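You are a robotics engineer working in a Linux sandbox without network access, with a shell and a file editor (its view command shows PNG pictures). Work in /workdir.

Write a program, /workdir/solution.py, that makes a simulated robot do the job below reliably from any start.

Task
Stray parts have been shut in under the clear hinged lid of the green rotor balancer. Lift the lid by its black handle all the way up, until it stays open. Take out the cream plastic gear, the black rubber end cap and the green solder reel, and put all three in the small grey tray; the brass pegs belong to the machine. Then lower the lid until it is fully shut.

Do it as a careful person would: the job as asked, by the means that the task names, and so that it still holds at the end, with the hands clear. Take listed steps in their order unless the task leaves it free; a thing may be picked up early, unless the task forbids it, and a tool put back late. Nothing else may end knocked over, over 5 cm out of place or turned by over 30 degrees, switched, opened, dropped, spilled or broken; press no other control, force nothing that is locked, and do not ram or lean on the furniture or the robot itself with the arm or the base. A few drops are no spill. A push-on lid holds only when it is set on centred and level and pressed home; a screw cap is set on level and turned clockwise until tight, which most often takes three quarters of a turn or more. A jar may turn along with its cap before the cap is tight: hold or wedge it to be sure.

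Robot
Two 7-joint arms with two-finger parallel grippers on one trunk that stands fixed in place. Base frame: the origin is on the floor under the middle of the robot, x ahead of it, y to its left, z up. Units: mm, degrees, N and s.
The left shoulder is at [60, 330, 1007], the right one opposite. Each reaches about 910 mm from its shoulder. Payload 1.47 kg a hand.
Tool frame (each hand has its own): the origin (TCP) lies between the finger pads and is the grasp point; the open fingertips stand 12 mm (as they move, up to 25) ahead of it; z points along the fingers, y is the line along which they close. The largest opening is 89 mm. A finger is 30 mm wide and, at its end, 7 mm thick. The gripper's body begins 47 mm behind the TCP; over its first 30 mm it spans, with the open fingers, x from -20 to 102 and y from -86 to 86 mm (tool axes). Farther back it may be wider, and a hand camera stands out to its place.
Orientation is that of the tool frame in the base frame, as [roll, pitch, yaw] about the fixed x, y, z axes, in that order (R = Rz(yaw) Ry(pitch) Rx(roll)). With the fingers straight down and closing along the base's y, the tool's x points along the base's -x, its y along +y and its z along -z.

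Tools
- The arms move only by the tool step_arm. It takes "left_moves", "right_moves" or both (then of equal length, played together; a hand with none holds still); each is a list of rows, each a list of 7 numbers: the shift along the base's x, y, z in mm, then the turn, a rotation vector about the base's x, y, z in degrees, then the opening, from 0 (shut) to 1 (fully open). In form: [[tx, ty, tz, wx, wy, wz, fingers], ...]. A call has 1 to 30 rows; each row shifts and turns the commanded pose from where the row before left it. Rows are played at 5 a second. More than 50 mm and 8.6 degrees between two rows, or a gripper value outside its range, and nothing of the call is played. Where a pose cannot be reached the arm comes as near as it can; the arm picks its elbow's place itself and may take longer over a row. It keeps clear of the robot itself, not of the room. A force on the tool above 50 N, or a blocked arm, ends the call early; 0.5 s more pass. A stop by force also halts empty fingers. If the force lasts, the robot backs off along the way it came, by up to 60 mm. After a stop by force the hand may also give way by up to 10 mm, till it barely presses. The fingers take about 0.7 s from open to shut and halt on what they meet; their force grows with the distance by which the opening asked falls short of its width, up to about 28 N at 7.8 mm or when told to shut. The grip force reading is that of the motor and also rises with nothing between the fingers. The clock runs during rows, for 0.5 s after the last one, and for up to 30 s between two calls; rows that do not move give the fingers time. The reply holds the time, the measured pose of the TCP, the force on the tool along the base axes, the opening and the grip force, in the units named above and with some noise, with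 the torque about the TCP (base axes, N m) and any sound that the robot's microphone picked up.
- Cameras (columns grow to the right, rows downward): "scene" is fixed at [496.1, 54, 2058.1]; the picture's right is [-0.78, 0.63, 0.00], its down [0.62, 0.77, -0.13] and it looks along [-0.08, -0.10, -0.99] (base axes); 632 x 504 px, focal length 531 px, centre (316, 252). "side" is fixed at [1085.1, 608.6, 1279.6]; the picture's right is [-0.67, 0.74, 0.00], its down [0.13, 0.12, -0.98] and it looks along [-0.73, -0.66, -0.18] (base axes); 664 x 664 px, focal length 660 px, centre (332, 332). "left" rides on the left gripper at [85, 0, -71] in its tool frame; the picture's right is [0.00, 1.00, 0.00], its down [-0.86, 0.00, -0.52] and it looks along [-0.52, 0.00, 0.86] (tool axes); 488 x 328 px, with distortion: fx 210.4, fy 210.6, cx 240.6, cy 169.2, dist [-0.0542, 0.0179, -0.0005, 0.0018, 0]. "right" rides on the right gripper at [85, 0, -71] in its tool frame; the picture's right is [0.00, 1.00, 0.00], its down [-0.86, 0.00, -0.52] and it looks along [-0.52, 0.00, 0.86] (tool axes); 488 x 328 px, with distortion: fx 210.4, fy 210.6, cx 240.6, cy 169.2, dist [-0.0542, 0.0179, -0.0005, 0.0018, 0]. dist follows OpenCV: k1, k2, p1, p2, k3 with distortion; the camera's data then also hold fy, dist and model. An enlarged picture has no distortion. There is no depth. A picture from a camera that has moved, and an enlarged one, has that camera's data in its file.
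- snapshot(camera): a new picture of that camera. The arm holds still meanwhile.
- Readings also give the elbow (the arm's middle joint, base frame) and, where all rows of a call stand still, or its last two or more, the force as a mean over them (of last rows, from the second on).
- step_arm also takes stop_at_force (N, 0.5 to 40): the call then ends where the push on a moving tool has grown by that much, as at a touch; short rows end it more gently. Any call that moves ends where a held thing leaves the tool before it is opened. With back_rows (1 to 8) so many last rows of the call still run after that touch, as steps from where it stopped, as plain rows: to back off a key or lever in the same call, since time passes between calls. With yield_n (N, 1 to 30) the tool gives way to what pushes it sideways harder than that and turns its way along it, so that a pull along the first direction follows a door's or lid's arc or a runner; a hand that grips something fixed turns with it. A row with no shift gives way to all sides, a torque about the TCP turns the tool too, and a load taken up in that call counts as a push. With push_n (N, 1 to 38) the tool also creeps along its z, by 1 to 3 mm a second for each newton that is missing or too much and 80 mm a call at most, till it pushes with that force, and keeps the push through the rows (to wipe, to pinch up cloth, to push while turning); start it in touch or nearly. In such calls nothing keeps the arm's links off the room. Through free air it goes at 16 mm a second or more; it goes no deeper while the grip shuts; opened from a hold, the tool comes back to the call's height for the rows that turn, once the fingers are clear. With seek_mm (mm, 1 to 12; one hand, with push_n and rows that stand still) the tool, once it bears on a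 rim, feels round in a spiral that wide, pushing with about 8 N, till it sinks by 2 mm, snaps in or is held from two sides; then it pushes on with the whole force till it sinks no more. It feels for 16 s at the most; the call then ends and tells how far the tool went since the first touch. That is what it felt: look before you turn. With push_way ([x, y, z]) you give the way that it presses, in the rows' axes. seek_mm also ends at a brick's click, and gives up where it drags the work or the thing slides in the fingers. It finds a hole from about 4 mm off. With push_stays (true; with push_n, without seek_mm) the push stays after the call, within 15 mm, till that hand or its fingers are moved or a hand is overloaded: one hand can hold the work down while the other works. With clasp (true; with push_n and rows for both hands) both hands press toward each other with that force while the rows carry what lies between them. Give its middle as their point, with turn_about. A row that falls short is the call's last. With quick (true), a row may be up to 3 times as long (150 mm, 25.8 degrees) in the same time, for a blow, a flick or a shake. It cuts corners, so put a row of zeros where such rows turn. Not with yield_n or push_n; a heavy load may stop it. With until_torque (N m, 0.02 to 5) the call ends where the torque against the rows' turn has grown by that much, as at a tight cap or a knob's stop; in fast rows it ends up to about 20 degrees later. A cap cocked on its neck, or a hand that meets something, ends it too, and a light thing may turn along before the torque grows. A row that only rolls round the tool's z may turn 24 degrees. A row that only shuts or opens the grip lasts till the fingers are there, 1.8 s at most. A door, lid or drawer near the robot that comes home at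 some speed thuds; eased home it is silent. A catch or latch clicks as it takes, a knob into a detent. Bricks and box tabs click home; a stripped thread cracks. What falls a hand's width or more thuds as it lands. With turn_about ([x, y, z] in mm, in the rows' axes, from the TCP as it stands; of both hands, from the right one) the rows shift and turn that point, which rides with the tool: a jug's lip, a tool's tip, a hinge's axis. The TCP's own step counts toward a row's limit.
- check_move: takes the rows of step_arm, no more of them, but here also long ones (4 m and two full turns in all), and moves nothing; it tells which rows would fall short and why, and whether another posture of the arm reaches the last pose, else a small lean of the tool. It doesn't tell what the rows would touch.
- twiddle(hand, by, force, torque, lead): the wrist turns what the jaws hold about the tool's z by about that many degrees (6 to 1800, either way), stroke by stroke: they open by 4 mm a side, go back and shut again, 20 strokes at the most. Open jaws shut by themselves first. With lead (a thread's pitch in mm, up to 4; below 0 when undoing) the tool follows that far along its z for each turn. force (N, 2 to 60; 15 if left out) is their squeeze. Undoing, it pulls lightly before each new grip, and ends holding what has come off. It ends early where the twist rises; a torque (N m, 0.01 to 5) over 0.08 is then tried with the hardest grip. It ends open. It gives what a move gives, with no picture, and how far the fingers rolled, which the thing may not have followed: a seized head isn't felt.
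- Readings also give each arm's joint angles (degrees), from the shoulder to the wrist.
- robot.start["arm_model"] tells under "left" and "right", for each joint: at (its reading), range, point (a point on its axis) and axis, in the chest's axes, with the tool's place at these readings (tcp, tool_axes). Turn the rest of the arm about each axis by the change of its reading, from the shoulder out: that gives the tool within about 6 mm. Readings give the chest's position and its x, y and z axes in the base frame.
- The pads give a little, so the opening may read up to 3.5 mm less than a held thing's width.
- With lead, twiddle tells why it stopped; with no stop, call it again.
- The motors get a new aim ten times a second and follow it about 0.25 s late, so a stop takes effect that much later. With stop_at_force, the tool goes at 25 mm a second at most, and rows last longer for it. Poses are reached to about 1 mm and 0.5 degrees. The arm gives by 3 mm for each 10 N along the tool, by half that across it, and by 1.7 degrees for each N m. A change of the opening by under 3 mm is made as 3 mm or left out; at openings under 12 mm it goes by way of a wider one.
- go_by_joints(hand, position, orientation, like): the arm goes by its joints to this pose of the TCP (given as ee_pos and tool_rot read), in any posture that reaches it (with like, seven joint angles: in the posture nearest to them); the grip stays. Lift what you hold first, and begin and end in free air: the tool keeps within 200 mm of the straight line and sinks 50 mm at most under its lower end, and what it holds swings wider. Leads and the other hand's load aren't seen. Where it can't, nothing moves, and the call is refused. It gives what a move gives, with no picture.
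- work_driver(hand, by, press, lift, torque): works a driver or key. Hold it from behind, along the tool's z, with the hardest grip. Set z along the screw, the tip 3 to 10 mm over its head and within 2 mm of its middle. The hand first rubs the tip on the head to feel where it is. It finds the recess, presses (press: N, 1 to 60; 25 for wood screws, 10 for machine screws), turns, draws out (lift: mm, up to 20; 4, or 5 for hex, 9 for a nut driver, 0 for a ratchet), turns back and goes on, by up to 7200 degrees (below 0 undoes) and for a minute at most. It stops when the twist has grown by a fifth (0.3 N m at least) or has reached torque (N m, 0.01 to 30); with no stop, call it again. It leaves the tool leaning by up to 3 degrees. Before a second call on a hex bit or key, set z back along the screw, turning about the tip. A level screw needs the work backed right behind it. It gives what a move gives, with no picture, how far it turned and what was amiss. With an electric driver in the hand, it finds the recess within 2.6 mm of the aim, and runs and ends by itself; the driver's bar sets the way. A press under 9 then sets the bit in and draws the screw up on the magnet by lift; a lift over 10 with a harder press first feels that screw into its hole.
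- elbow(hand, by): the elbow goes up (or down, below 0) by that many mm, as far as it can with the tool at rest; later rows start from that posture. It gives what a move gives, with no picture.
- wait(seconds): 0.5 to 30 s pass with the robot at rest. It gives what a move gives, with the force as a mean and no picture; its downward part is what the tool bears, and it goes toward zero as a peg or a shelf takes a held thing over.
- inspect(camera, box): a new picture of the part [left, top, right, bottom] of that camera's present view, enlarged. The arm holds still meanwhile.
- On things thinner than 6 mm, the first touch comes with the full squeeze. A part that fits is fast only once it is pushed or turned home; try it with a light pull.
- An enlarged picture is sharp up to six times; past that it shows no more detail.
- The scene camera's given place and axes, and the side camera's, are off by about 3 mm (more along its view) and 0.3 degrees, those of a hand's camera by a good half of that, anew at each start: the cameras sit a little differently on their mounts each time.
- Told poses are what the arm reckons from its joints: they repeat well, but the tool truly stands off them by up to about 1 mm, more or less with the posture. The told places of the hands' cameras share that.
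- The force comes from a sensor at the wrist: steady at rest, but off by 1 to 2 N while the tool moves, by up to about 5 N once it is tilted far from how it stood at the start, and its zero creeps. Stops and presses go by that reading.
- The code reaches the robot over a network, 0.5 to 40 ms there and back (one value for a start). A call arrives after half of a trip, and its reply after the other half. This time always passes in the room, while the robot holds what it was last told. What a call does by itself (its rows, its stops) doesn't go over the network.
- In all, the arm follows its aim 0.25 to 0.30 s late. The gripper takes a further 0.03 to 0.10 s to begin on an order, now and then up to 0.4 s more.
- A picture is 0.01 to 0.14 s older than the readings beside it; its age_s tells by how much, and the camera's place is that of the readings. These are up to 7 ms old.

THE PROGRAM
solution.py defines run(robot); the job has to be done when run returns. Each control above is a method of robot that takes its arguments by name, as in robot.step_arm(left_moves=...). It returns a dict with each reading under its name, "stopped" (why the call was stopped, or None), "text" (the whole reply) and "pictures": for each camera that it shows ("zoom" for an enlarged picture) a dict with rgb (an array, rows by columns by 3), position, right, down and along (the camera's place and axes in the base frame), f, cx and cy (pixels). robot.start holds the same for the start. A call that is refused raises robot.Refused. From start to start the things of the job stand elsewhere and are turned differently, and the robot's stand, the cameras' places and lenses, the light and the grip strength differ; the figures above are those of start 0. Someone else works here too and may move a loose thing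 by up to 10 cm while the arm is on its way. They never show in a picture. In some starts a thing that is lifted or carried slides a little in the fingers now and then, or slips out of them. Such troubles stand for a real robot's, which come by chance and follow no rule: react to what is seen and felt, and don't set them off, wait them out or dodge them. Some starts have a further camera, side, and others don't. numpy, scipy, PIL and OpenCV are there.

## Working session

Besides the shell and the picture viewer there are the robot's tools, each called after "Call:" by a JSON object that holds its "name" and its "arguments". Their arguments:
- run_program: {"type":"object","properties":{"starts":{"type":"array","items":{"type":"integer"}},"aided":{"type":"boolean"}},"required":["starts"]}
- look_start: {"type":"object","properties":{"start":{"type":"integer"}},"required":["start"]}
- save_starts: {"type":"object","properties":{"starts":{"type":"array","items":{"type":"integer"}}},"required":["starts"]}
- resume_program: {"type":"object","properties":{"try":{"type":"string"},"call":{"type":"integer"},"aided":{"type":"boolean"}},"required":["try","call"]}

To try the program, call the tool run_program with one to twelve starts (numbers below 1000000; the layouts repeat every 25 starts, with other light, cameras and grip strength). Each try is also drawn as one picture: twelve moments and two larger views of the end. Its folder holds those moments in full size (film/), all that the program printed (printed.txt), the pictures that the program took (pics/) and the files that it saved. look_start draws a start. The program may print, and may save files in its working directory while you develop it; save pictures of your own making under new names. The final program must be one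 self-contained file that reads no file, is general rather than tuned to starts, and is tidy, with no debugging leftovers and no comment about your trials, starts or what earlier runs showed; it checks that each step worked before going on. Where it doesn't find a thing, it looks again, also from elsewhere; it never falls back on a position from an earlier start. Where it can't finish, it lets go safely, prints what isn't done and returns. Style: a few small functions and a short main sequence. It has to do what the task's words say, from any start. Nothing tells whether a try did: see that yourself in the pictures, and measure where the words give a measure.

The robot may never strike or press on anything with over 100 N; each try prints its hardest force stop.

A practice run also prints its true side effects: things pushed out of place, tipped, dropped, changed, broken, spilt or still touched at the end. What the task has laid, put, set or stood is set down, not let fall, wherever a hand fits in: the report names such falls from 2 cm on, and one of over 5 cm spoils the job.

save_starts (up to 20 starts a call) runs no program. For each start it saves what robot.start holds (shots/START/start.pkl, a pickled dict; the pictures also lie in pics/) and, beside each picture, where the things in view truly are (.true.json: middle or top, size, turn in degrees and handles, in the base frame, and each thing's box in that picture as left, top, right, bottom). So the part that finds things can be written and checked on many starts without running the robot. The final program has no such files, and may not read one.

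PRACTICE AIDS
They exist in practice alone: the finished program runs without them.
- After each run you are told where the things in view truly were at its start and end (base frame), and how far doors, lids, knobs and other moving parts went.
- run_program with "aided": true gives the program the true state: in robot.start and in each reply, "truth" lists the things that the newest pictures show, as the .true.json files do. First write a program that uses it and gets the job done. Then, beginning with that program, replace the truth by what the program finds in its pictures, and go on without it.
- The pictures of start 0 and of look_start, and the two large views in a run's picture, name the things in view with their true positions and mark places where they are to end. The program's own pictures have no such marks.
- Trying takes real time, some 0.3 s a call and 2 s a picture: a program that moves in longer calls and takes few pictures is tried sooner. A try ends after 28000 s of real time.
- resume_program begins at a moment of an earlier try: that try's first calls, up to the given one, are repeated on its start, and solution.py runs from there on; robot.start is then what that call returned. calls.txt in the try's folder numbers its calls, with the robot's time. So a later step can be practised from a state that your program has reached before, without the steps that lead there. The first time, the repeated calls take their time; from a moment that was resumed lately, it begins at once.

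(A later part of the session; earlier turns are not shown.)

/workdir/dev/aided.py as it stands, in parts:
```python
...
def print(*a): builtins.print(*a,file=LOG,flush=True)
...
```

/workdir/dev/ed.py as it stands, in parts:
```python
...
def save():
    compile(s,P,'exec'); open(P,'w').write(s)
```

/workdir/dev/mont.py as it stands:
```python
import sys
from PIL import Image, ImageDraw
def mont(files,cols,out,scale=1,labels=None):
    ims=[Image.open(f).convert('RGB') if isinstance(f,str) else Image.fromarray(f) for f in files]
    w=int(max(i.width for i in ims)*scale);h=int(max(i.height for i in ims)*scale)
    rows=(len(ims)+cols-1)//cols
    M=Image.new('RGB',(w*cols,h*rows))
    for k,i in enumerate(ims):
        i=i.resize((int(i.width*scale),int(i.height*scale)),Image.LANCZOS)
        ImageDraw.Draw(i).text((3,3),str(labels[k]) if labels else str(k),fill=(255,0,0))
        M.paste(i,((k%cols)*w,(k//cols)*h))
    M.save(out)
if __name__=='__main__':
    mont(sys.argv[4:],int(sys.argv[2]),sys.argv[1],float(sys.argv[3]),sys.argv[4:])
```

Call:
{"name": "run_program", "arguments": {"starts": [15,16,17,18,19], "aided": false}}

```text
start 15: the program ran to its end; ended at 284 s after 155 calls; force stops 0; side effects: none; picture: runs/022_start15/film.png
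truly, at the start (base frame, mm): rotor balancer guard middle [580.0, -180.0, 983.0], turned to -0.0 degrees (shut 0.0, open 95.0); nylon planet gear middle [577.0, -261.0, 872.0], turned 119.0 degrees; parts tray middle [400.0, 216.0, 825.0], turned 160.0 degrees; axle end cap middle [700.0, -161.0, 878.0], turned -77.0 degrees; solder reel middle [578.0, -159.0, 881.0], turned -5.0 degrees; gauss meter probe arm middle [667.0, 450.0, 1096.0], turned to 75.0 degrees (shut 0.0, open 75.0); rotor balancer power switch middle [478.0, -429.0, 870.0], turned to -0.0 degrees (shut 0.0, open 90.0); rotor balancer start button middle [483.0, -505.0, 870.0], slid to -0.0 (shut 0.0, open 4.0)
truly, at the end (base frame, mm): rotor balancer guard middle [580.0, -180.0, 983.0], turned to -0.0 degrees (shut 0.0, open 95.0); nylon planet gear middle [455.0, 210.0, 810.0], turned 105.0 degrees; parts tray middle [400.0, 216.0, 825.0], turned 160.0 degrees; axle end cap middle [429.0, 173.0, 816.0], turned -124.0 degrees; solder reel middle [370.0, 202.0, 819.0], turned 37.0 degrees; rotor balancer power switch middle [478.0, -429.0, 870.0], turned to -0.0 degrees (shut 0.0, open 90.0); rotor balancer spindle middle [610.0, -180.0, 860.0], turned to -0.2 degrees (shut 0.0, open 360.0); rotor balancer start button middle [483.0, -505.0, 870.0], slid to -0.0 (shut 0.0, open 4.0); magnetiser fire button middle [463.0, 661.0, 955.0], slid to -0.0 (shut 0.0, open 4.0); rotor bench rules drawer middle [473.0, -261.0, 686.0], slid to 0.0 (shut 0.0, open 332.0); magnetiser charge button middle [463.0, 727.0, 955.0], slid to -0.0 (shut 0.0, open 4.0)
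truly, parts that move: rotor balancer guard turns from 0 (shut) to 95 (open) degrees: -0 at the start, -0 to 95 on the way, -0 at the end; gauss meter probe arm turns from 0 (shut) to 75 (open) degrees: 75 at the start, 75 to 75 on the way, 75 at the end; rotor balancer power switch turns from 0 (shut) to 90 (open) degrees: -0 at the start, -0 to -0 on the way, -0 at the end; rotor balancer start button slides from 0 (shut) to 4 (open) mm: -0 at the start, -0 to -0 on the way, -0 at the end; magnetiser fire button slides from 0 (shut) to 4 (open) mm: -0 at the start, -0 to -0 on the way, -0 at the end; magnetiser charge button slides from 0 (shut) to 4 (open) mm: -0 at the start, -0 to -0 on the way, -0 at the end; rotor balancer spindle turns from 0 (shut) to 360 (open) degrees: -0 at the start, -0.2 to -0 on the way, -0.2 at the end; rotor bench rules drawer slides from 0 (shut) to 332 (open) mm: 0 at the start, 0 to 0 on the way, 0 at the end
Done.

start 16: the program ran to its end; ended at 307 s after 178 calls; force stops 0; side effects: none; picture: runs/022_start16/film.png
truly, at the start (base frame, mm): rotor balancer guard middle [580.0, -80.0, 983.0], turned to -0.0 degrees (shut 0.0, open 95.0); nylon planet gear middle [592.0, -17.0, 872.0], turned 41.0 degrees; parts tray middle [606.0, 266.0, 825.0], turned 90.0 degrees; axle end cap middle [694.0, -128.0, 878.0], turned -112.0 degrees; solder reel middle [676.0, -64.0, 881.0], turned -23.0 degrees; rotor balancer power switch middle [478.0, -329.0, 870.0], turned to -0.0 degrees (shut 0.0, open 90.0); rotor balancer start button middle [483.0, -405.0, 870.0], slid to -0.0 (shut 0.0, open 4.0); rotor balancer stop button middle [483.0, -476.0, 870.0], slid to -0.0 (shut 0.0, open 4.0); gauss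 meter probe arm middle [667.0, 550.0, 1096.0], turned to 75.0 degrees (shut 0.0, open 75.0)
truly, at the end (base frame, mm): rotor balancer guard middle [580.0, -80.0, 983.0], turned to -0.0 degrees (shut 0.0, open 95.0); nylon planet gear middle [601.0, 231.0, 810.0], turned 68.0 degrees; parts tray middle [606.0, 266.0, 825.0], turned 89.0 degrees; axle end cap middle [603.0, 288.0, 816.0], turned -118.0 degrees; solder reel middle [631.0, 318.0, 819.0], turned -8.0 degrees; rotor balancer power switch middle [478.0, -329.0, 870.0], turned to -0.0 degrees (shut 0.0, open 90.0); rotor balancer spindle middle [610.0, -80.0, 860.0], turned to 0.5 degrees (shut 0.0, open 360.0); rotor balancer start button middle [483.0, -405.0, 870.0], slid to -0.0 (shut 0.0, open 4.0); rotor bench rules drawer middle [473.0, -161.0, 686.0], slid to 0.0 (shut 0.0, open 332.0); magnetiser fire button middle [463.0, 761.0, 955.0], slid to -0.0 (shut 0.0, open 4.0)
truly, parts that move: rotor balancer guard turns from 0 (shut) to 95 (open) degrees: -0 at the start, -0 to 95 on the way, -0 at the end; rotor balancer power switch turns from 0 (shut) to 90 (open) degrees: -0 at the start, -0 to -0 on the way, -0 at the end; rotor balancer start button slides from 0 (shut) to 4 (open) mm: -0 at the start, -0 to -0 on the way, -0 at the end; rotor balancer stop button slides from 0 (shut) to 4 (open) mm: -0 at the start, -0 to -0 on the way, -0 at the end; gauss meter probe arm turns from 0 (shut) to 75 (open) degrees: 75 at the start, 75 to 75 on the way, 75 at the end; magnetiser fire button slides from 0 (shut) to 4 (open) mm: -0 at the start, -0 to -0 on the way, -0 at the end; rotor balancer spindle turns from 0 (shut) to 360 (open) degrees: 0 at the start, 0 to 0.5 on the way, 0.5 at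 the end; rotor bench rules drawer slides from 0 (shut) to 332 (open) mm: 0 at the start, 0 to 0 on the way, 0 at the end
Done.

start 17: the program ran to its end; ended at 304 s after 177 calls; force stops 0; side effects: none; picture: runs/022_start17/film.png
truly, at the start (base frame, mm): rotor balancer guard middle [680.0, -180.0, 983.0], turned to -0.0 degrees (shut 0.0, open 95.0); nylon planet gear middle [619.0, -174.0, 872.0], turned -171.0 degrees; parts tray middle [650.0, 184.0, 825.0], turned 180.0 degrees; axle end cap middle [687.0, -112.0, 878.0], turned -177.0 degrees; solder reel middle [709.0, -208.0, 881.0], turned -54.0 degrees; rotor balancer power switch middle [578.0, -429.0, 870.0], turned to -0.0 degrees (shut 0.0, open 90.0)
truly, at the end (base frame, mm): rotor balancer guard middle [680.0, -180.0, 983.0], turned to -0.0 degrees (shut 0.0, open 95.0); nylon planet gear middle [600.0, 190.0, 810.0], turned 153.0 degrees; parts tray middle [650.0, 184.0, 825.0], turned 180.0 degrees; axle end cap middle [642.0, 148.0, 816.0], turned -104.0 degrees; solder reel middle [658.0, 195.0, 819.0], turned -26.0 degrees; rotor balancer power switch middle [578.0, -429.0, 870.0], turned to -0.0 degrees (shut 0.0, open 90.0); rotor balancer spindle middle [710.0, -180.0, 860.0], turned to -0.1 degrees (shut 0.0, open 360.0); rotor balancer start button middle [583.0, -505.0, 870.0], slid to -0.0 (shut 0.0, open 4.0); rotor bench rules drawer middle [573.0, -261.0, 686.0], slid to 0.0 (shut 0.0, open 332.0)
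truly, parts that move: rotor balancer guard turns from 0 (shut) to 95 (open) degrees: -0 at the start, -0 to 95 on the way, -0 at the end; rotor balancer power switch turns from 0 (shut) to 90 (open) degrees: -0 at the start, -0 to -0 on the way, -0 at the end; rotor balancer spindle turns from 0 (shut) to 360 (open) degrees: -0 at the start, -0.3 to -0 on the way, -0.1 at the end; rotor balancer start button slides from 0 (shut) to 4 (open) mm: -0 at the start, -0 to -0 on the way, -0 at the end; rotor bench rules drawer slides from 0 (shut) to 332 (open) mm: 0 at the start, 0 to 0 on the way, 0 at the end; rotor balancer stop button slides from 0 (shut) to 4 (open) mm: -0 at the start, -0 to -0 on the way, -0 at the end; gauss meter zero button slides from 0 (shut) to 4 (open) mm: -0 at the start, -0 to -0 on the way, -0 at the end; gauss meter power switch turns from 0 (shut) to 90 (open) degrees: -0 at the start, -0 to -0 on the way, -0 at the end
Done.

start 18: the program ran to its end; ended at 304 s after 175 calls; force stops 0; side effects: none; picture: runs/022_start18/film.png
truly, at the start (base frame, mm): rotor balancer guard middle [580.0, -30.0, 983.0], turned to -0.0 degrees (shut 0.0, open 95.0); nylon planet gear middle [543.0, -20.0, 872.0], turned 51.0 degrees; parts tray middle [386.0, 318.0, 825.0], turned 132.0 degrees; axle end cap middle [660.0, -95.0, 878.0], turned 101.0 degrees; solder reel middle [654.0, 7.0, 881.0], turned -30.0 degrees; rotor balancer start button middle [483.0, -355.0, 870.0], slid to -0.0 (shut 0.0, open 4.0); rotor balancer power switch middle [478.0, -279.0, 870.0], turned to -0.0 degrees (shut 0.0, open 90.0); rotor balancer stop button middle [483.0, -426.0, 870.0], slid to -0.0 (shut 0.0, open 4.0)
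truly, at the end (base frame, mm): rotor balancer guard middle [580.0, -30.0, 983.0], turned to -0.0 degrees (shut 0.0, open 95.0); nylon planet gear middle [344.0, 355.0, 810.0], turned 100.0 degrees; parts tray middle [386.0, 318.0, 825.0], turned 132.0 degrees; axle end cap middle [384.0, 375.0, 816.0], turned 119.0 degrees; solder reel middle [385.0, 294.0, 819.0], turned -4.0 degrees; rotor balancer power switch middle [478.0, -279.0, 870.0], turned to -0.0 degrees (shut 0.0, open 90.0); rotor balancer spindle middle [610.0, -30.0, 860.0], turned to 0.0 degrees (shut 0.0, open 360.0); rotor balancer start button middle [483.0, -355.0, 870.0], slid to -0.0 (shut 0.0, open 4.0); rotor bench rules drawer middle [473.0, -111.0, 686.0], slid to 0.0 (shut 0.0, open 332.0)
truly, parts that move: rotor balancer guard turns from 0 (shut) to 95 (open) degrees: -0 at the start, -0 to 95 on the way, -0 at the end; rotor balancer start button slides from 0 (shut) to 4 (open) mm: -0 at the start, -0 to -0 on the way, -0 at the end; rotor balancer power switch turns from 0 (shut) to 90 (open) degrees: -0 at the start, -0 to -0 on the way, -0 at the end; rotor balancer stop button slides from 0 (shut) to 4 (open) mm: -0 at the start, -0 to -0 on the way, -0 at the end; rotor balancer spindle turns from 0 (shut) to 360 (open) degrees: 0 at the start, 0 to 0 on the way, 0 at the end; rotor bench rules drawer slides from 0 (shut) to 332 (open) mm: 0 at the start, 0 to 0 on the way, 0 at the end; gauss meter zero button slides from 0 (shut) to 4 (open) mm: -0 at the start, -0 to -0 on the way, -0 at the end; gauss meter power switch turns from 0 (shut) to 90 (open) degrees: -0 at the start, -0 to -0 on the way, -0 at the end
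Done.

start 19: the program ran to its end; ended at 300 s after 177 calls; force stops 0; side effects: none; picture: runs/022_start19/film.png
truly, at the start (base frame, mm): rotor balancer guard middle [630.0, -130.0, 983.0], turned to -0.0 degrees (shut 0.0, open 95.0); nylon planet gear middle [705.0, -59.0, 872.0], turned -16.0 degrees; parts tray middle [577.0, 199.0, 825.0], turned -5.0 degrees; axle end cap middle [609.0, -57.0, 878.0], turned 143.0 degrees; solder reel middle [575.0, -141.0, 881.0], turned -65.0 degrees; rotor balancer power switch middle [528.0, -379.0, 870.0], turned to -0.0 degrees (shut 0.0, open 90.0); rotor balancer start button middle [533.0, -455.0, 870.0], slid to -0.0 (shut 0.0, open 4.0); gauss meter probe arm middle [717.0, 500.0, 1096.0], turned to 75.0 degrees (shut 0.0, open 75.0)
truly, at the end (base frame, mm): rotor balancer guard middle [630.0, -130.0, 983.0], turned to -0.0 degrees (shut 0.0, open 95.0); nylon planet gear middle [631.0, 200.0, 810.0], turned -17.0 degrees; parts tray middle [577.0, 199.0, 825.0], turned -5.0 degrees; axle end cap middle [591.0, 162.0, 816.0], turned -156.0 degrees; solder reel middle [548.0, 214.0, 819.0], turned -35.0 degrees; rotor balancer power switch middle [528.0, -379.0, 870.0], turned to -0.0 degrees (shut 0.0, open 90.0); rotor balancer spindle middle [660.0, -130.0, 860.0], turned to -1.0 degrees (shut 0.0, open 360.0); rotor balancer start button middle [533.0, -455.0, 870.0], slid to -0.0 (shut 0.0, open 4.0); rotor bench rules drawer middle [523.0, -211.0, 686.0], slid to 0.0 (shut 0.0, open 332.0)
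truly, parts that move: rotor balancer guard turns from 0 (shut) to 95 (open) degrees: -0 at the start, -0 to 95 on the way, -0 at the end; rotor balancer power switch turns from 0 (shut) to 90 (open) degrees: -0 at the start, -0 to -0 on the way, -0 at the end; rotor balancer start button slides from 0 (shut) to 4 (open) mm: -0 at the start, -0 to -0 on the way, -0 at the end; gauss meter probe arm turns from 0 (shut) to 75 (open) degrees: 75 at the start, 75 to 75 on the way, 75 at the end; rotor balancer spindle turns from 0 (shut) to 360 (open) degrees: -0 at the start, -1 to -0 on the way, -1 at the end; rotor bench rules drawer slides from 0 (shut) to 332 (open) mm: 0 at the start, 0 to 0 on the way, 0 at the end; rotor balancer stop button slides from 0 (shut) to 4 (open) mm: -0 at the start, -0 to -0 on the way, -0 at the end; gauss meter zero button slides from 0 (shut) to 4 (open) mm: -0 at the start, -0 to -0 on the way, -0 at the end
Done.
```

```bash
cd /workdir && cmp solution.py dev/main.py && echo same && ls runs | tail -8 && for s in 15 16 17 18 19; do echo "-- $s"; cat runs/022_start$s/printed.txt; done
```

```text
same
021_start130
021_start134
021_start135
022_start15
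022_start16
022_start17
022_start18
022_start19
-- 15
Done.
-- 16
Done.
-- 17
Done.
-- 18
Done.
-- 19
Done.
```

View /workdir/runs/022_start15/film.png

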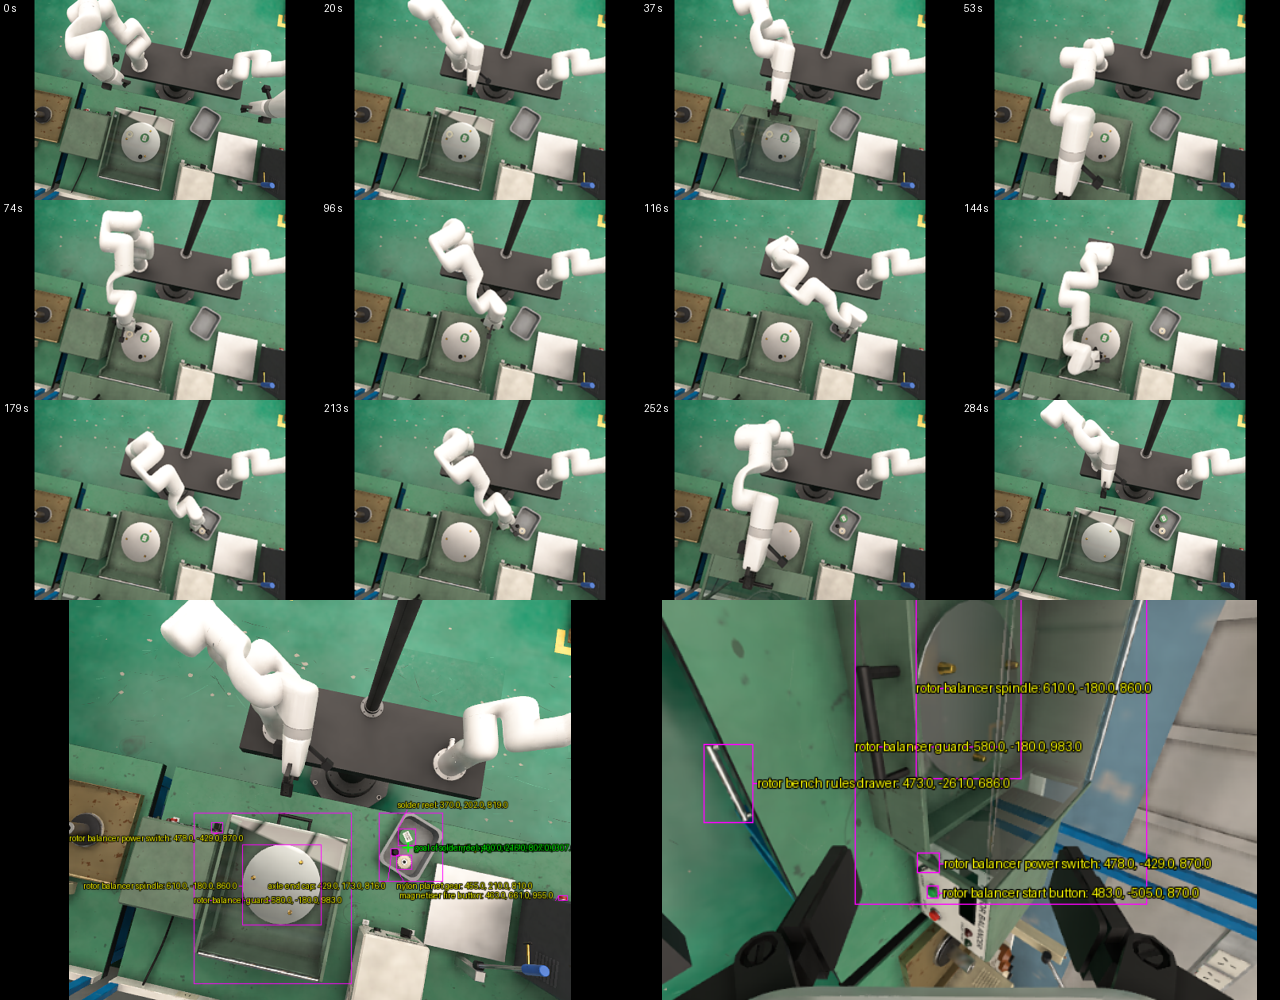

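View /workdir/runs/022_start17/film.png

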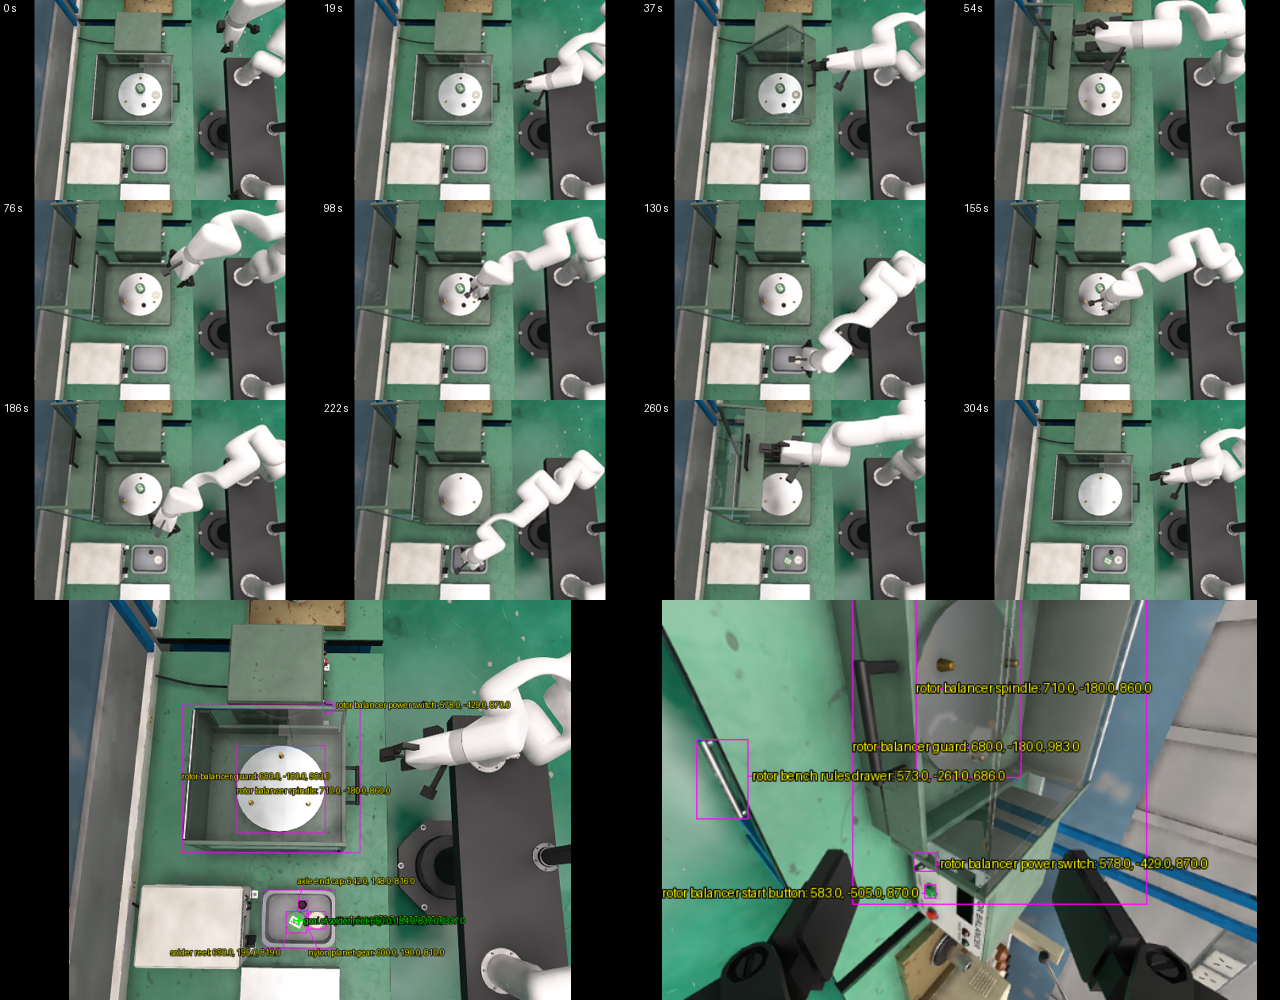

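Call:
{"name": "run_program", "arguments": {"starts": [20,21,22,23,24], "aided": false}}

```text
start 20: the program ran to its end; ended at 342 s after 195 calls; force stops 0; side effects: none; picture: runs/023_start20/film.png
truly, at the start (base frame, mm): rotor balancer guard middle [580.0, -80.0, 983.0], turned to -0.0 degrees (shut 0.0, open 95.0); nylon planet gear middle [581.0, -9.0, 872.0], turned 86.0 degrees; parts tray middle [385.0, 202.0, 825.0], turned -43.0 degrees; axle end cap middle [635.0, -6.0, 878.0], turned -75.0 degrees; solder reel middle [596.0, -94.0, 881.0], turned 145.0 degrees; rotor balancer power switch middle [478.0, -329.0, 870.0], turned to -0.0 degrees (shut 0.0, open 90.0); rotor balancer start button middle [483.0, -405.0, 870.0], slid to -0.0 (shut 0.0, open 4.0); rotor balancer stop button middle [483.0, -476.0, 870.0], slid to -0.0 (shut 0.0, open 4.0); gauss meter probe arm middle [667.0, 550.0, 1096.0], turned to 75.0 degrees (shut 0.0, open 75.0)
truly, at the end (base frame, mm): rotor balancer guard middle [580.0, -80.0, 983.0], turned to -0.0 degrees (shut 0.0, open 95.0); nylon planet gear middle [355.0, 249.0, 810.0], turned -173.0 degrees; parts tray middle [385.0, 202.0, 825.0], turned -43.0 degrees; axle end cap middle [338.0, 206.0, 816.0], turned -47.0 degrees; solder reel middle [402.0, 194.0, 819.0], turned 142.0 degrees; rotor balancer power switch middle [478.0, -329.0, 870.0], turned to -0.0 degrees (shut 0.0, open 90.0); rotor balancer spindle middle [610.0, -80.0, 860.0], turned to -0.2 degrees (shut 0.0, open 360.0); rotor balancer start button middle [483.0, -405.0, 870.0], slid to -0.0 (shut 0.0, open 4.0); rotor bench rules drawer middle [473.0, -161.0, 686.0], slid to 0.0 (shut 0.0, open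 332.0); magnetiser fire button middle [463.0, 761.0, 955.0], slid to -0.0 (shut 0.0, open 4.0)
truly, parts that move: rotor balancer guard turns from 0 (shut) to 95 (open) degrees: -0 at the start, -0 to 95 on the way, -0 at the end; rotor balancer power switch turns from 0 (shut) to 90 (open) degrees: -0 at the start, -0 to -0 on the way, -0 at the end; rotor balancer start button slides from 0 (shut) to 4 (open) mm: -0 at the start, -0 to -0 on the way, -0 at the end; rotor balancer stop button slides from 0 (shut) to 4 (open) mm: -0 at the start, -0 to -0 on the way, -0 at the end; gauss meter probe arm turns from 0 (shut) to 75 (open) degrees: 75 at the start, 75 to 75 on the way, 75 at the end; magnetiser fire button slides from 0 (shut) to 4 (open) mm: -0 at the start, -0 to -0 on the way, -0 at the end; rotor balancer spindle turns from 0 (shut) to 360 (open) degrees: 0 at the start, -0.3 to 0.2 on the way, -0.2 at the end; rotor bench rules drawer slides from 0 (shut) to 332 (open) mm: 0 at the start, 0 to 0 on the way, 0 at the end
Done.

start 21: the program ran to its end; ended at 318 s after 177 calls; force stops 0; side effects: none; picture: runs/023_start21/film.png
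truly, at the start (base frame, mm): rotor balancer guard middle [580.0, 20.0, 983.0], turned to -0.0 degrees (shut 0.0, open 95.0); nylon planet gear middle [645.0, -61.0, 872.0], turned -20.0 degrees; parts tray middle [458.0, 298.0, 825.0], turned -92.0 degrees; axle end cap middle [576.0, -22.0, 878.0], turned 53.0 degrees; solder reel middle [668.0, 32.0, 881.0], turned 7.0 degrees; rotor balancer start button middle [483.0, -305.0, 870.0], slid to -0.0 (shut 0.0, open 4.0); rotor balancer stop button middle [483.0, -376.0, 870.0], slid to -0.0 (shut 0.0, open 4.0); rotor balancer power switch middle [478.0, -229.0, 870.0], turned to -0.0 degrees (shut 0.0, open 90.0)
truly, at the end (base frame, mm): rotor balancer guard middle [580.0, 20.0, 983.0], turned to -0.0 degrees (shut 0.0, open 95.0); nylon planet gear middle [454.0, 354.0, 810.0], turned 34.0 degrees; parts tray middle [458.0, 298.0, 825.0], turned -92.0 degrees; axle end cap middle [494.0, 316.0, 816.0], turned 26.0 degrees; solder reel middle [458.0, 287.0, 819.0], turned 32.0 degrees; rotor balancer power switch middle [478.0, -229.0, 870.0], turned to -0.0 degrees (shut 0.0, open 90.0); rotor balancer spindle middle [610.0, 20.0, 860.0], turned to -0.0 degrees (shut 0.0, open 360.0); rotor balancer start button middle [483.0, -305.0, 870.0], slid to -0.0 (shut 0.0, open 4.0); rotor bench rules drawer middle [473.0, -61.0, 686.0], slid to 0.0 (shut 0.0, open 332.0)
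truly, parts that move: rotor balancer guard turns from 0 (shut) to 95 (open) degrees: -0 at the start, -0 to 95 on the way, -0 at the end; rotor balancer start button slides from 0 (shut) to 4 (open) mm: -0 at the start, -0 to -0 on the way, -0 at the end; rotor balancer stop button slides from 0 (shut) to 4 (open) mm: -0 at the start, -0 to -0 on the way, -0 at the end; rotor balancer power switch turns from 0 (shut) to 90 (open) degrees: -0 at the start, -0 to -0 on the way, -0 at the end; rotor balancer spindle turns from 0 (shut) to 360 (open) degrees: 0 at the start, 0 to 0 on the way, -0 at the end; rotor bench rules drawer slides from 0 (shut) to 332 (open) mm: 0 at the start, 0 to 0 on the way, 0 at the end; gauss meter zero button slides from 0 (shut) to 4 (open) mm: -0 at the start, -0 to -0 on the way, -0 at the end; gauss meter power switch turns from 0 (shut) to 90 (open) degrees: -0 at the start, -0 to -0 on the way, -0 at the end
Done.

start 22: the program ran to its end; ended at 344 s after 193 calls; force stops 0; side effects: none; picture: runs/023_start22/film.png
truly, at the start (base frame, mm): rotor balancer guard middle [580.0, -80.0, 983.0], turned to -0.0 degrees (shut 0.0, open 95.0); nylon planet gear middle [547.0, -118.0, 872.0], turned -82.0 degrees; parts tray middle [490.0, 212.0, 825.0], turned -5.0 degrees; axle end cap middle [623.0, -141.0, 878.0], turned 145.0 degrees; solder reel middle [570.0, 5.0, 881.0], turned -174.0 degrees; rotor balancer power switch middle [478.0, -329.0, 870.0], turned to -0.0 degrees (shut 0.0, open 90.0); rotor balancer start button middle [483.0, -405.0, 870.0], slid to -0.0 (shut 0.0, open 4.0); rotor balancer stop button middle [483.0, -476.0, 870.0], slid to -0.0 (shut 0.0, open 4.0); gauss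 meter probe arm middle [667.0, 550.0, 1096.0], turned to 75.0 degrees (shut 0.0, open 75.0)
truly, at the end (base frame, mm): rotor balancer guard middle [580.0, -80.0, 983.0], turned to -0.0 degrees (shut 0.0, open 95.0); nylon planet gear middle [435.0, 212.0, 810.0], turned -107.0 degrees; parts tray middle [490.0, 212.0, 825.0], turned -6.0 degrees; axle end cap middle [451.0, 253.0, 816.0], turned -154.0 degrees; solder reel middle [501.0, 206.0, 819.0], turned -156.0 degrees; rotor balancer power switch middle [478.0, -329.0, 870.0], turned to -0.0 degrees (shut 0.0, open 90.0); rotor balancer spindle middle [610.0, -80.0, 860.0], turned to -0.0 degrees (shut 0.0, open 360.0); rotor balancer start button middle [483.0, -405.0, 870.0], slid to -0.0 (shut 0.0, open 4.0); rotor bench rules drawer middle [473.0, -161.0, 686.0], slid to 0.0 (shut 0.0, open 332.0); magnetiser fire button middle [463.0, 761.0, 955.0], slid to -0.0 (shut 0.0, open 4.0)
truly, parts that move: rotor balancer guard turns from 0 (shut) to 95 (open) degrees: -0 at the start, -0 to 95 on the way, -0 at the end; rotor balancer power switch turns from 0 (shut) to 90 (open) degrees: -0 at the start, -0 to -0 on the way, -0 at the end; rotor balancer start button slides from 0 (shut) to 4 (open) mm: -0 at the start, -0 to -0 on the way, -0 at the end; rotor balancer stop button slides from 0 (shut) to 4 (open) mm: -0 at the start, -0 to -0 on the way, -0 at the end; gauss meter probe arm turns from 0 (shut) to 75 (open) degrees: 75 at the start, 75 to 75 on the way, 75 at the end; magnetiser fire button slides from 0 (shut) to 4 (open) mm: -0 at the start, -0 to -0 on the way, -0 at the end; rotor balancer spindle turns from 0 (shut) to 360 (open) degrees: -0 at the start, -0 to -0 on the way, -0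 at the end; rotor bench rules drawer slides from 0 (shut) to 332 (open) mm: 0 at the start, 0 to 0 on the way, 0 at the end
Done.

start 23: the program ran to its end; ended at 319 s after 178 calls; force stops 0; side effects: none; picture: runs/023_start23/film.png
truly, at the start (base frame, mm): rotor balancer guard middle [680.0, -180.0, 983.0], turned to -0.0 degrees (shut 0.0, open 95.0); nylon planet gear middle [674.0, -158.0, 872.0], turned 61.0 degrees; parts tray middle [618.0, 200.0, 825.0], turned 104.0 degrees; axle end cap middle [650.0, -257.0, 878.0], turned -64.0 degrees; solder reel middle [781.0, -191.0, 881.0], turned -104.0 degrees; rotor balancer power switch middle [578.0, -429.0, 870.0], turned to -0.0 degrees (shut 0.0, open 90.0)
truly, at the end (base frame, mm): rotor balancer guard middle [680.0, -180.0, 983.0], turned to -0.0 degrees (shut 0.0, open 95.0); nylon planet gear middle [627.0, 145.0, 810.0], turned 148.0 degrees; parts tray middle [618.0, 200.0, 825.0], turned 104.0 degrees; axle end cap middle [655.0, 177.0, 816.0], turned -30.0 degrees; solder reel middle [598.0, 231.0, 819.0], turned -75.0 degrees; rotor balancer power switch middle [578.0, -429.0, 870.0], turned to -0.0 degrees (shut 0.0, open 90.0); rotor balancer spindle middle [710.0, -180.0, 860.0], turned to 0.0 degrees (shut 0.0, open 360.0); rotor balancer start button middle [583.0, -505.0, 870.0], slid to -0.0 (shut 0.0, open 4.0); rotor bench rules drawer middle [573.0, -261.0, 686.0], slid to 0.0 (shut 0.0, open 332.0)
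truly, parts that move: rotor balancer guard turns from 0 (shut) to 95 (open) degrees: -0 at the start, -0 to 95 on the way, -0 at the end; rotor balancer power switch turns from 0 (shut) to 90 (open) degrees: -0 at the start, -0 to -0 on the way, -0 at the end; rotor balancer spindle turns from 0 (shut) to 360 (open) degrees: 0 at the start, 0 to 0 on the way, 0 at the end; rotor balancer start button slides from 0 (shut) to 4 (open) mm: -0 at the start, -0 to -0 on the way, -0 at the end; rotor bench rules drawer slides from 0 (shut) to 332 (open) mm: 0 at the start, 0 to 0 on the way, 0 at the end; rotor balancer stop button slides from 0 (shut) to 4 (open) mm: -0 at the start, -0 to -0 on the way, -0 at the end; gauss meter zero button slides from 0 (shut) to 4 (open) mm: -0 at the start, -0 to -0 on the way, -0 at the end; gauss meter power switch turns from 0 (shut) to 90 (open) degrees: -0 at the start, -0 to -0 on the way, -0 at the end
Done.

start 24: the program ran to its end; ended at 322 s after 183 calls; force stops 0; side effects: none; picture: runs/023_start24/film.png
truly, at the start (base frame, mm): rotor balancer guard middle [580.0, -30.0, 983.0], turned to -0.0 degrees (shut 0.0, open 95.0); nylon planet gear middle [639.0, 61.0, 872.0], turned 11.0 degrees; parts tray middle [406.0, 340.0, 825.0], turned -37.0 degrees; axle end cap middle [501.0, -25.0, 878.0], turned 46.0 degrees; solder reel middle [644.0, -65.0, 881.0], turned 14.0 degrees; rotor balancer start button middle [483.0, -355.0, 870.0], slid to -0.0 (shut 0.0, open 4.0); rotor balancer power switch middle [478.0, -279.0, 870.0], turned to -0.0 degrees (shut 0.0, open 90.0); rotor balancer stop button middle [483.0, -426.0, 870.0], slid to -0.0 (shut 0.0, open 4.0)
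truly, at the end (base frame, mm): rotor balancer guard middle [580.0, -30.0, 983.0], turned to -0.0 degrees (shut 0.0, open 95.0); nylon planet gear middle [363.0, 365.0, 810.0], turned 91.0 degrees; parts tray middle [406.0, 340.0, 825.0], turned -37.0 degrees; axle end cap middle [403.0, 387.0, 816.0], turned 68.0 degrees; solder reel middle [409.0, 306.0, 819.0], turned 61.0 degrees; rotor balancer power switch middle [478.0, -279.0, 870.0], turned to -0.0 degrees (shut 0.0, open 90.0); rotor balancer spindle middle [610.0, -30.0, 860.0], turned to 0.1 degrees (shut 0.0, open 360.0); rotor balancer start button middle [483.0, -355.0, 870.0], slid to -0.0 (shut 0.0, open 4.0); rotor bench rules drawer middle [473.0, -111.0, 686.0], slid to 0.0 (shut 0.0, open 332.0)
truly, parts that move: rotor balancer guard turns from 0 (shut) to 95 (open) degrees: -0 at the start, -0 to 95 on the way, -0 at the end; rotor balancer start button slides from 0 (shut) to 4 (open) mm: -0 at the start, -0 to -0 on the way, -0 at the end; rotor balancer power switch turns from 0 (shut) to 90 (open) degrees: -0 at the start, -0 to -0 on the way, -0 at the end; rotor balancer stop button slides from 0 (shut) to 4 (open) mm: -0 at the start, -0 to -0 on the way, -0 at the end; rotor balancer spindle turns from 0 (shut) to 360 (open) degrees: -0 at the start, -0 to 0.1 on the way, 0.1 at the end; rotor bench rules drawer slides from 0 (shut) to 332 (open) mm: 0 at the start, 0 to 0 on the way, 0 at the end; gauss meter zero button slides from 0 (shut) to 4 (open) mm: -0 at the start, -0 to -0 on the way, -0 at the end; gauss meter power switch turns from 0 (shut) to 90 (open) degrees: -0 at the start, -0 to -0 on the way, -0 at the end
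Done.
```

```bash
cd /workdir && python3 - <<'EOF'
from PIL import Image, ImageDraw
import glob
runs=[f'runs/022_start{s}' for s in range(15,20)]+[f'runs/023_start{s}' for s in range(20,25)]
W,H=502,400
sheet=Image.new('RGB',(W*4,H*3))
for i,r in enumerate(runs):
    fs=sorted(glob.glob(r+'/film/*'))
    if i==0: print(fs)
    im=Image.open([f for f in fs if f.endswith(('.png','.jpg'))][-1]).convert('RGB')
    im=im.resize((W,H)); ImageDraw.Draw(im).text((5,5),r,fill=(255,255,0))
    sheet.paste(im,((i%4)*W,(i//4)*H))
sheet.save('dev/ends.png')
EOF
head -5 runs/023_start20/calls.txt; for s in 20 22; do echo "-- $s"; grep -c . runs/023_start$s/calls.txt; ls runs/023_start$s/pics | grep -c zoom.png; done; ls runs/023_start21/pics | grep -c zoom.png
```

```text
['runs/022_start15/film/00_0s.png', 'runs/022_start15/film/01_20s.png', 'runs/022_start15/film/02_37s.png', 'runs/022_start15/film/03_53s.png', 'runs/022_start15/film/04_74s.png', 'runs/022_start15/film/05_96s.png', 'runs/022_start15/film/06_116s.png', 'runs/022_start15/film/07_144s.png', 'runs/022_start15/film/08_179s.png', 'runs/022_start15/film/09_213s.png', 'runs/022_start15/film/10_252s.png', 'runs/022_start15/film/11_284s.png']
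1 2.6 s step_arm
2 5.0 s step_arm
3 5.0 s snapshot
4 5.0 s inspect
5 7.6 s step_arm
-- 20
195
26
-- 22
193
26
23
```

View /workdir/runs/023_start20/film.png

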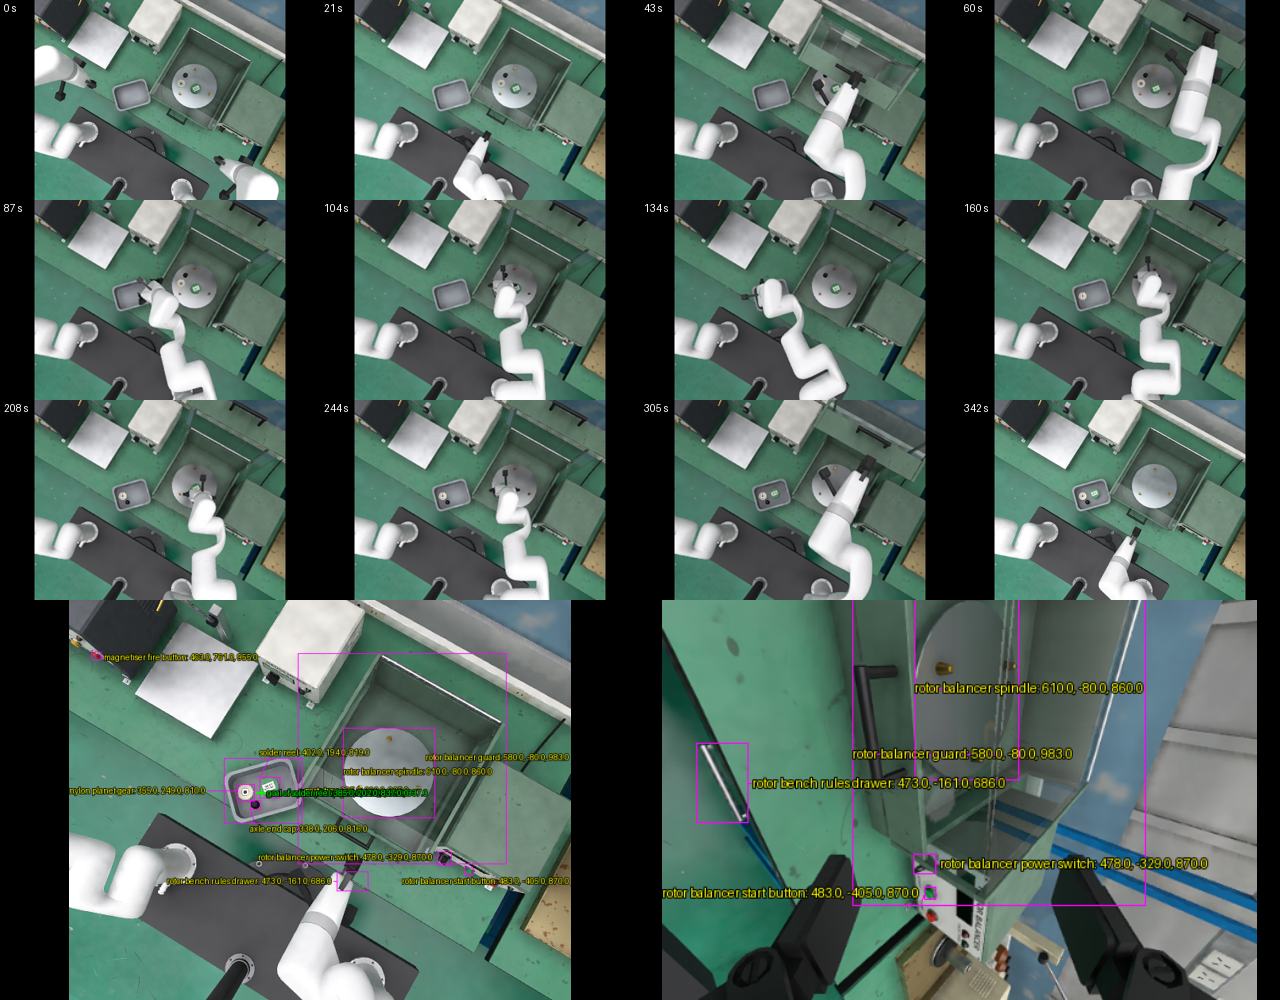

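View /workdir/runs/023_start22/film.png

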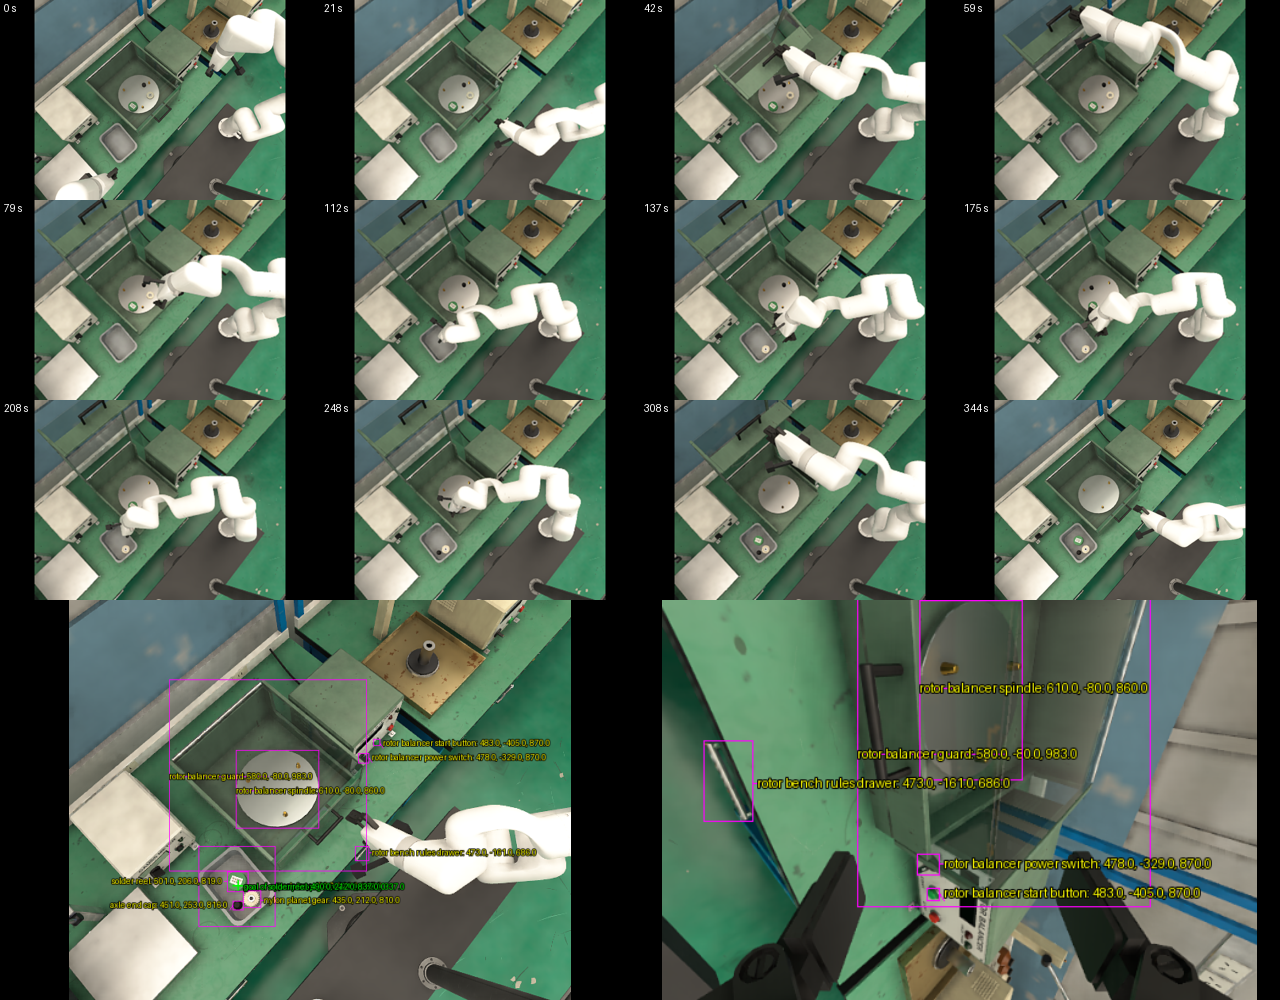

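```bash
cd /workdir && for s in 20 22; do echo "-- $s"; grep -v "step_arm$" runs/023_start$s/calls.txt | grep -v snapshot | tr '\n' ';'; echo; ls runs/023_start$s/pics | grep zoom.png | tr '\n' ' '; echo; done; cat dev/show.py; ls runs/023_start20
```

```text
-- 20
4 5.0 s inspect;7 7.7 s inspect;10 11.3 s inspect;13 15.2 s inspect;16 19.0 s inspect;37 52.5 s inspect;44 67.7 s wait;48 70.7 s inspect;52 76.7 s inspect;56 83.2 s inspect;57 87.0 s go_by_joints;60 89.5 s inspect;61 92.3 s go_by_joints;65 102.5 s wait;71 114.4 s inspect;75 127.2 s wait;80 134.5 s go_by_joints;83 136.9 s inspect;86 142.2 s inspect;89 147.3 s inspect;93 160.4 s wait;99 174.2 s inspect;103 187.0 s wait;110 195.0 s inspect;113 200.0 s inspect;114 203.0 s go_by_joints;117 205.0 s inspect;121 216.8 s wait;125 223.6 s wait;129 227.1 s inspect;132 231.7 s inspect;135 236.6 s inspect;139 248.5 s wait;145 259.6 s inspect;149 270.3 s wait;154 277.4 s go_by_joints;157 279.2 s inspect;161 286.5 s inspect;172 303.2 s inspect;189 335.3 s wait;194 340.2 s inspect;
004_zoom.png 008_zoom.png 011_zoom.png 015_zoom.png 018_zoom.png 045_zoom.png 059_zoom.png 064_zoom.png 069_zoom.png 074_zoom.png 089_zoom.png 104_zoom.png 108_zoom.png 111_zoom.png 124_zoom.png 137_zoom.png 140_zoom.png 144_zoom.png 158_zoom.png 162_zoom.png 165_zoom.png 177_zoom.png 190_zoom.png 194_zoom.png 206_zoom.png 231_zoom.png 
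-- 22
4 5.0 s inspect;7 7.6 s inspect;10 11.3 s inspect;13 15.1 s inspect;16 18.9 s inspect;37 51.9 s inspect;44 67.0 s wait;48 69.9 s inspect;52 75.7 s inspect;56 82.2 s inspect;59 87.5 s inspect;60 90.6 s go_by_joints;64 100.8 s wait;70 114.9 s inspect;74 127.7 s wait;81 137.1 s inspect;84 142.4 s inspect;87 147.4 s inspect;91 160.6 s wait;99 169.8 s inspect;102 174.6 s inspect;105 182.0 s inspect;109 195.5 s wait;115 210.0 s inspect;119 223.4 s wait;124 230.5 s go_by_joints;127 232.1 s inspect;130 236.7 s inspect;133 240.5 s inspect;137 252.4 s wait;142 261.3 s inspect;146 272.1 s wait;151 279.1 s go_by_joints;154 281.1 s inspect;155 283.4 s go_by_joints;159 289.7 s inspect;170 306.2 s inspect;187 338.3 s wait;192 342.4 s inspect;
004_zoom.png 008_zoom.png 011_zoom.png 015_zoom.png 018_zoom.png 045_zoom.png 059_zoom.png 064_zoom.png 069_zoom.png 073_zoom.png 087_zoom.png 101_zoom.png 104_zoom.png 108_zoom.png 122_zoom.png 126_zoom.png 129_zoom.png 142_zoom.png 156_zoom.png 159_zoom.png 162_zoom.png 173_zoom.png 186_zoom.png 191_zoom.png 203_zoom.png 227_zoom.png 
import pickle,sys,glob; sys.path.insert(0,'/workdir/dev')
from mont import mont
# usage: show.py cols scale run:i,j,k ...
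cols,scale=int(sys.argv[1]),float(sys.argv[2])
ims=[];lab=[]
for r in sys.argv[3:]:
    r,idx=r.split(':')
    f=sorted(glob.glob(f'/workdir/runs/{r}/pics.pkl'))[-1]
    P=pickle.load(open(f,'rb'))
    for i in eval('['+idx+']'):
        ims.append(P[i]['zoom']['rgb']);lab.append(f"{f.split('/')[-2]} {i} {P[i]['tag']}")
mont(ims,cols,'/workdir/dev/m1.png',scale,lab)
calls.txt
film
film.png
pics
printed.txt
solution.py
```

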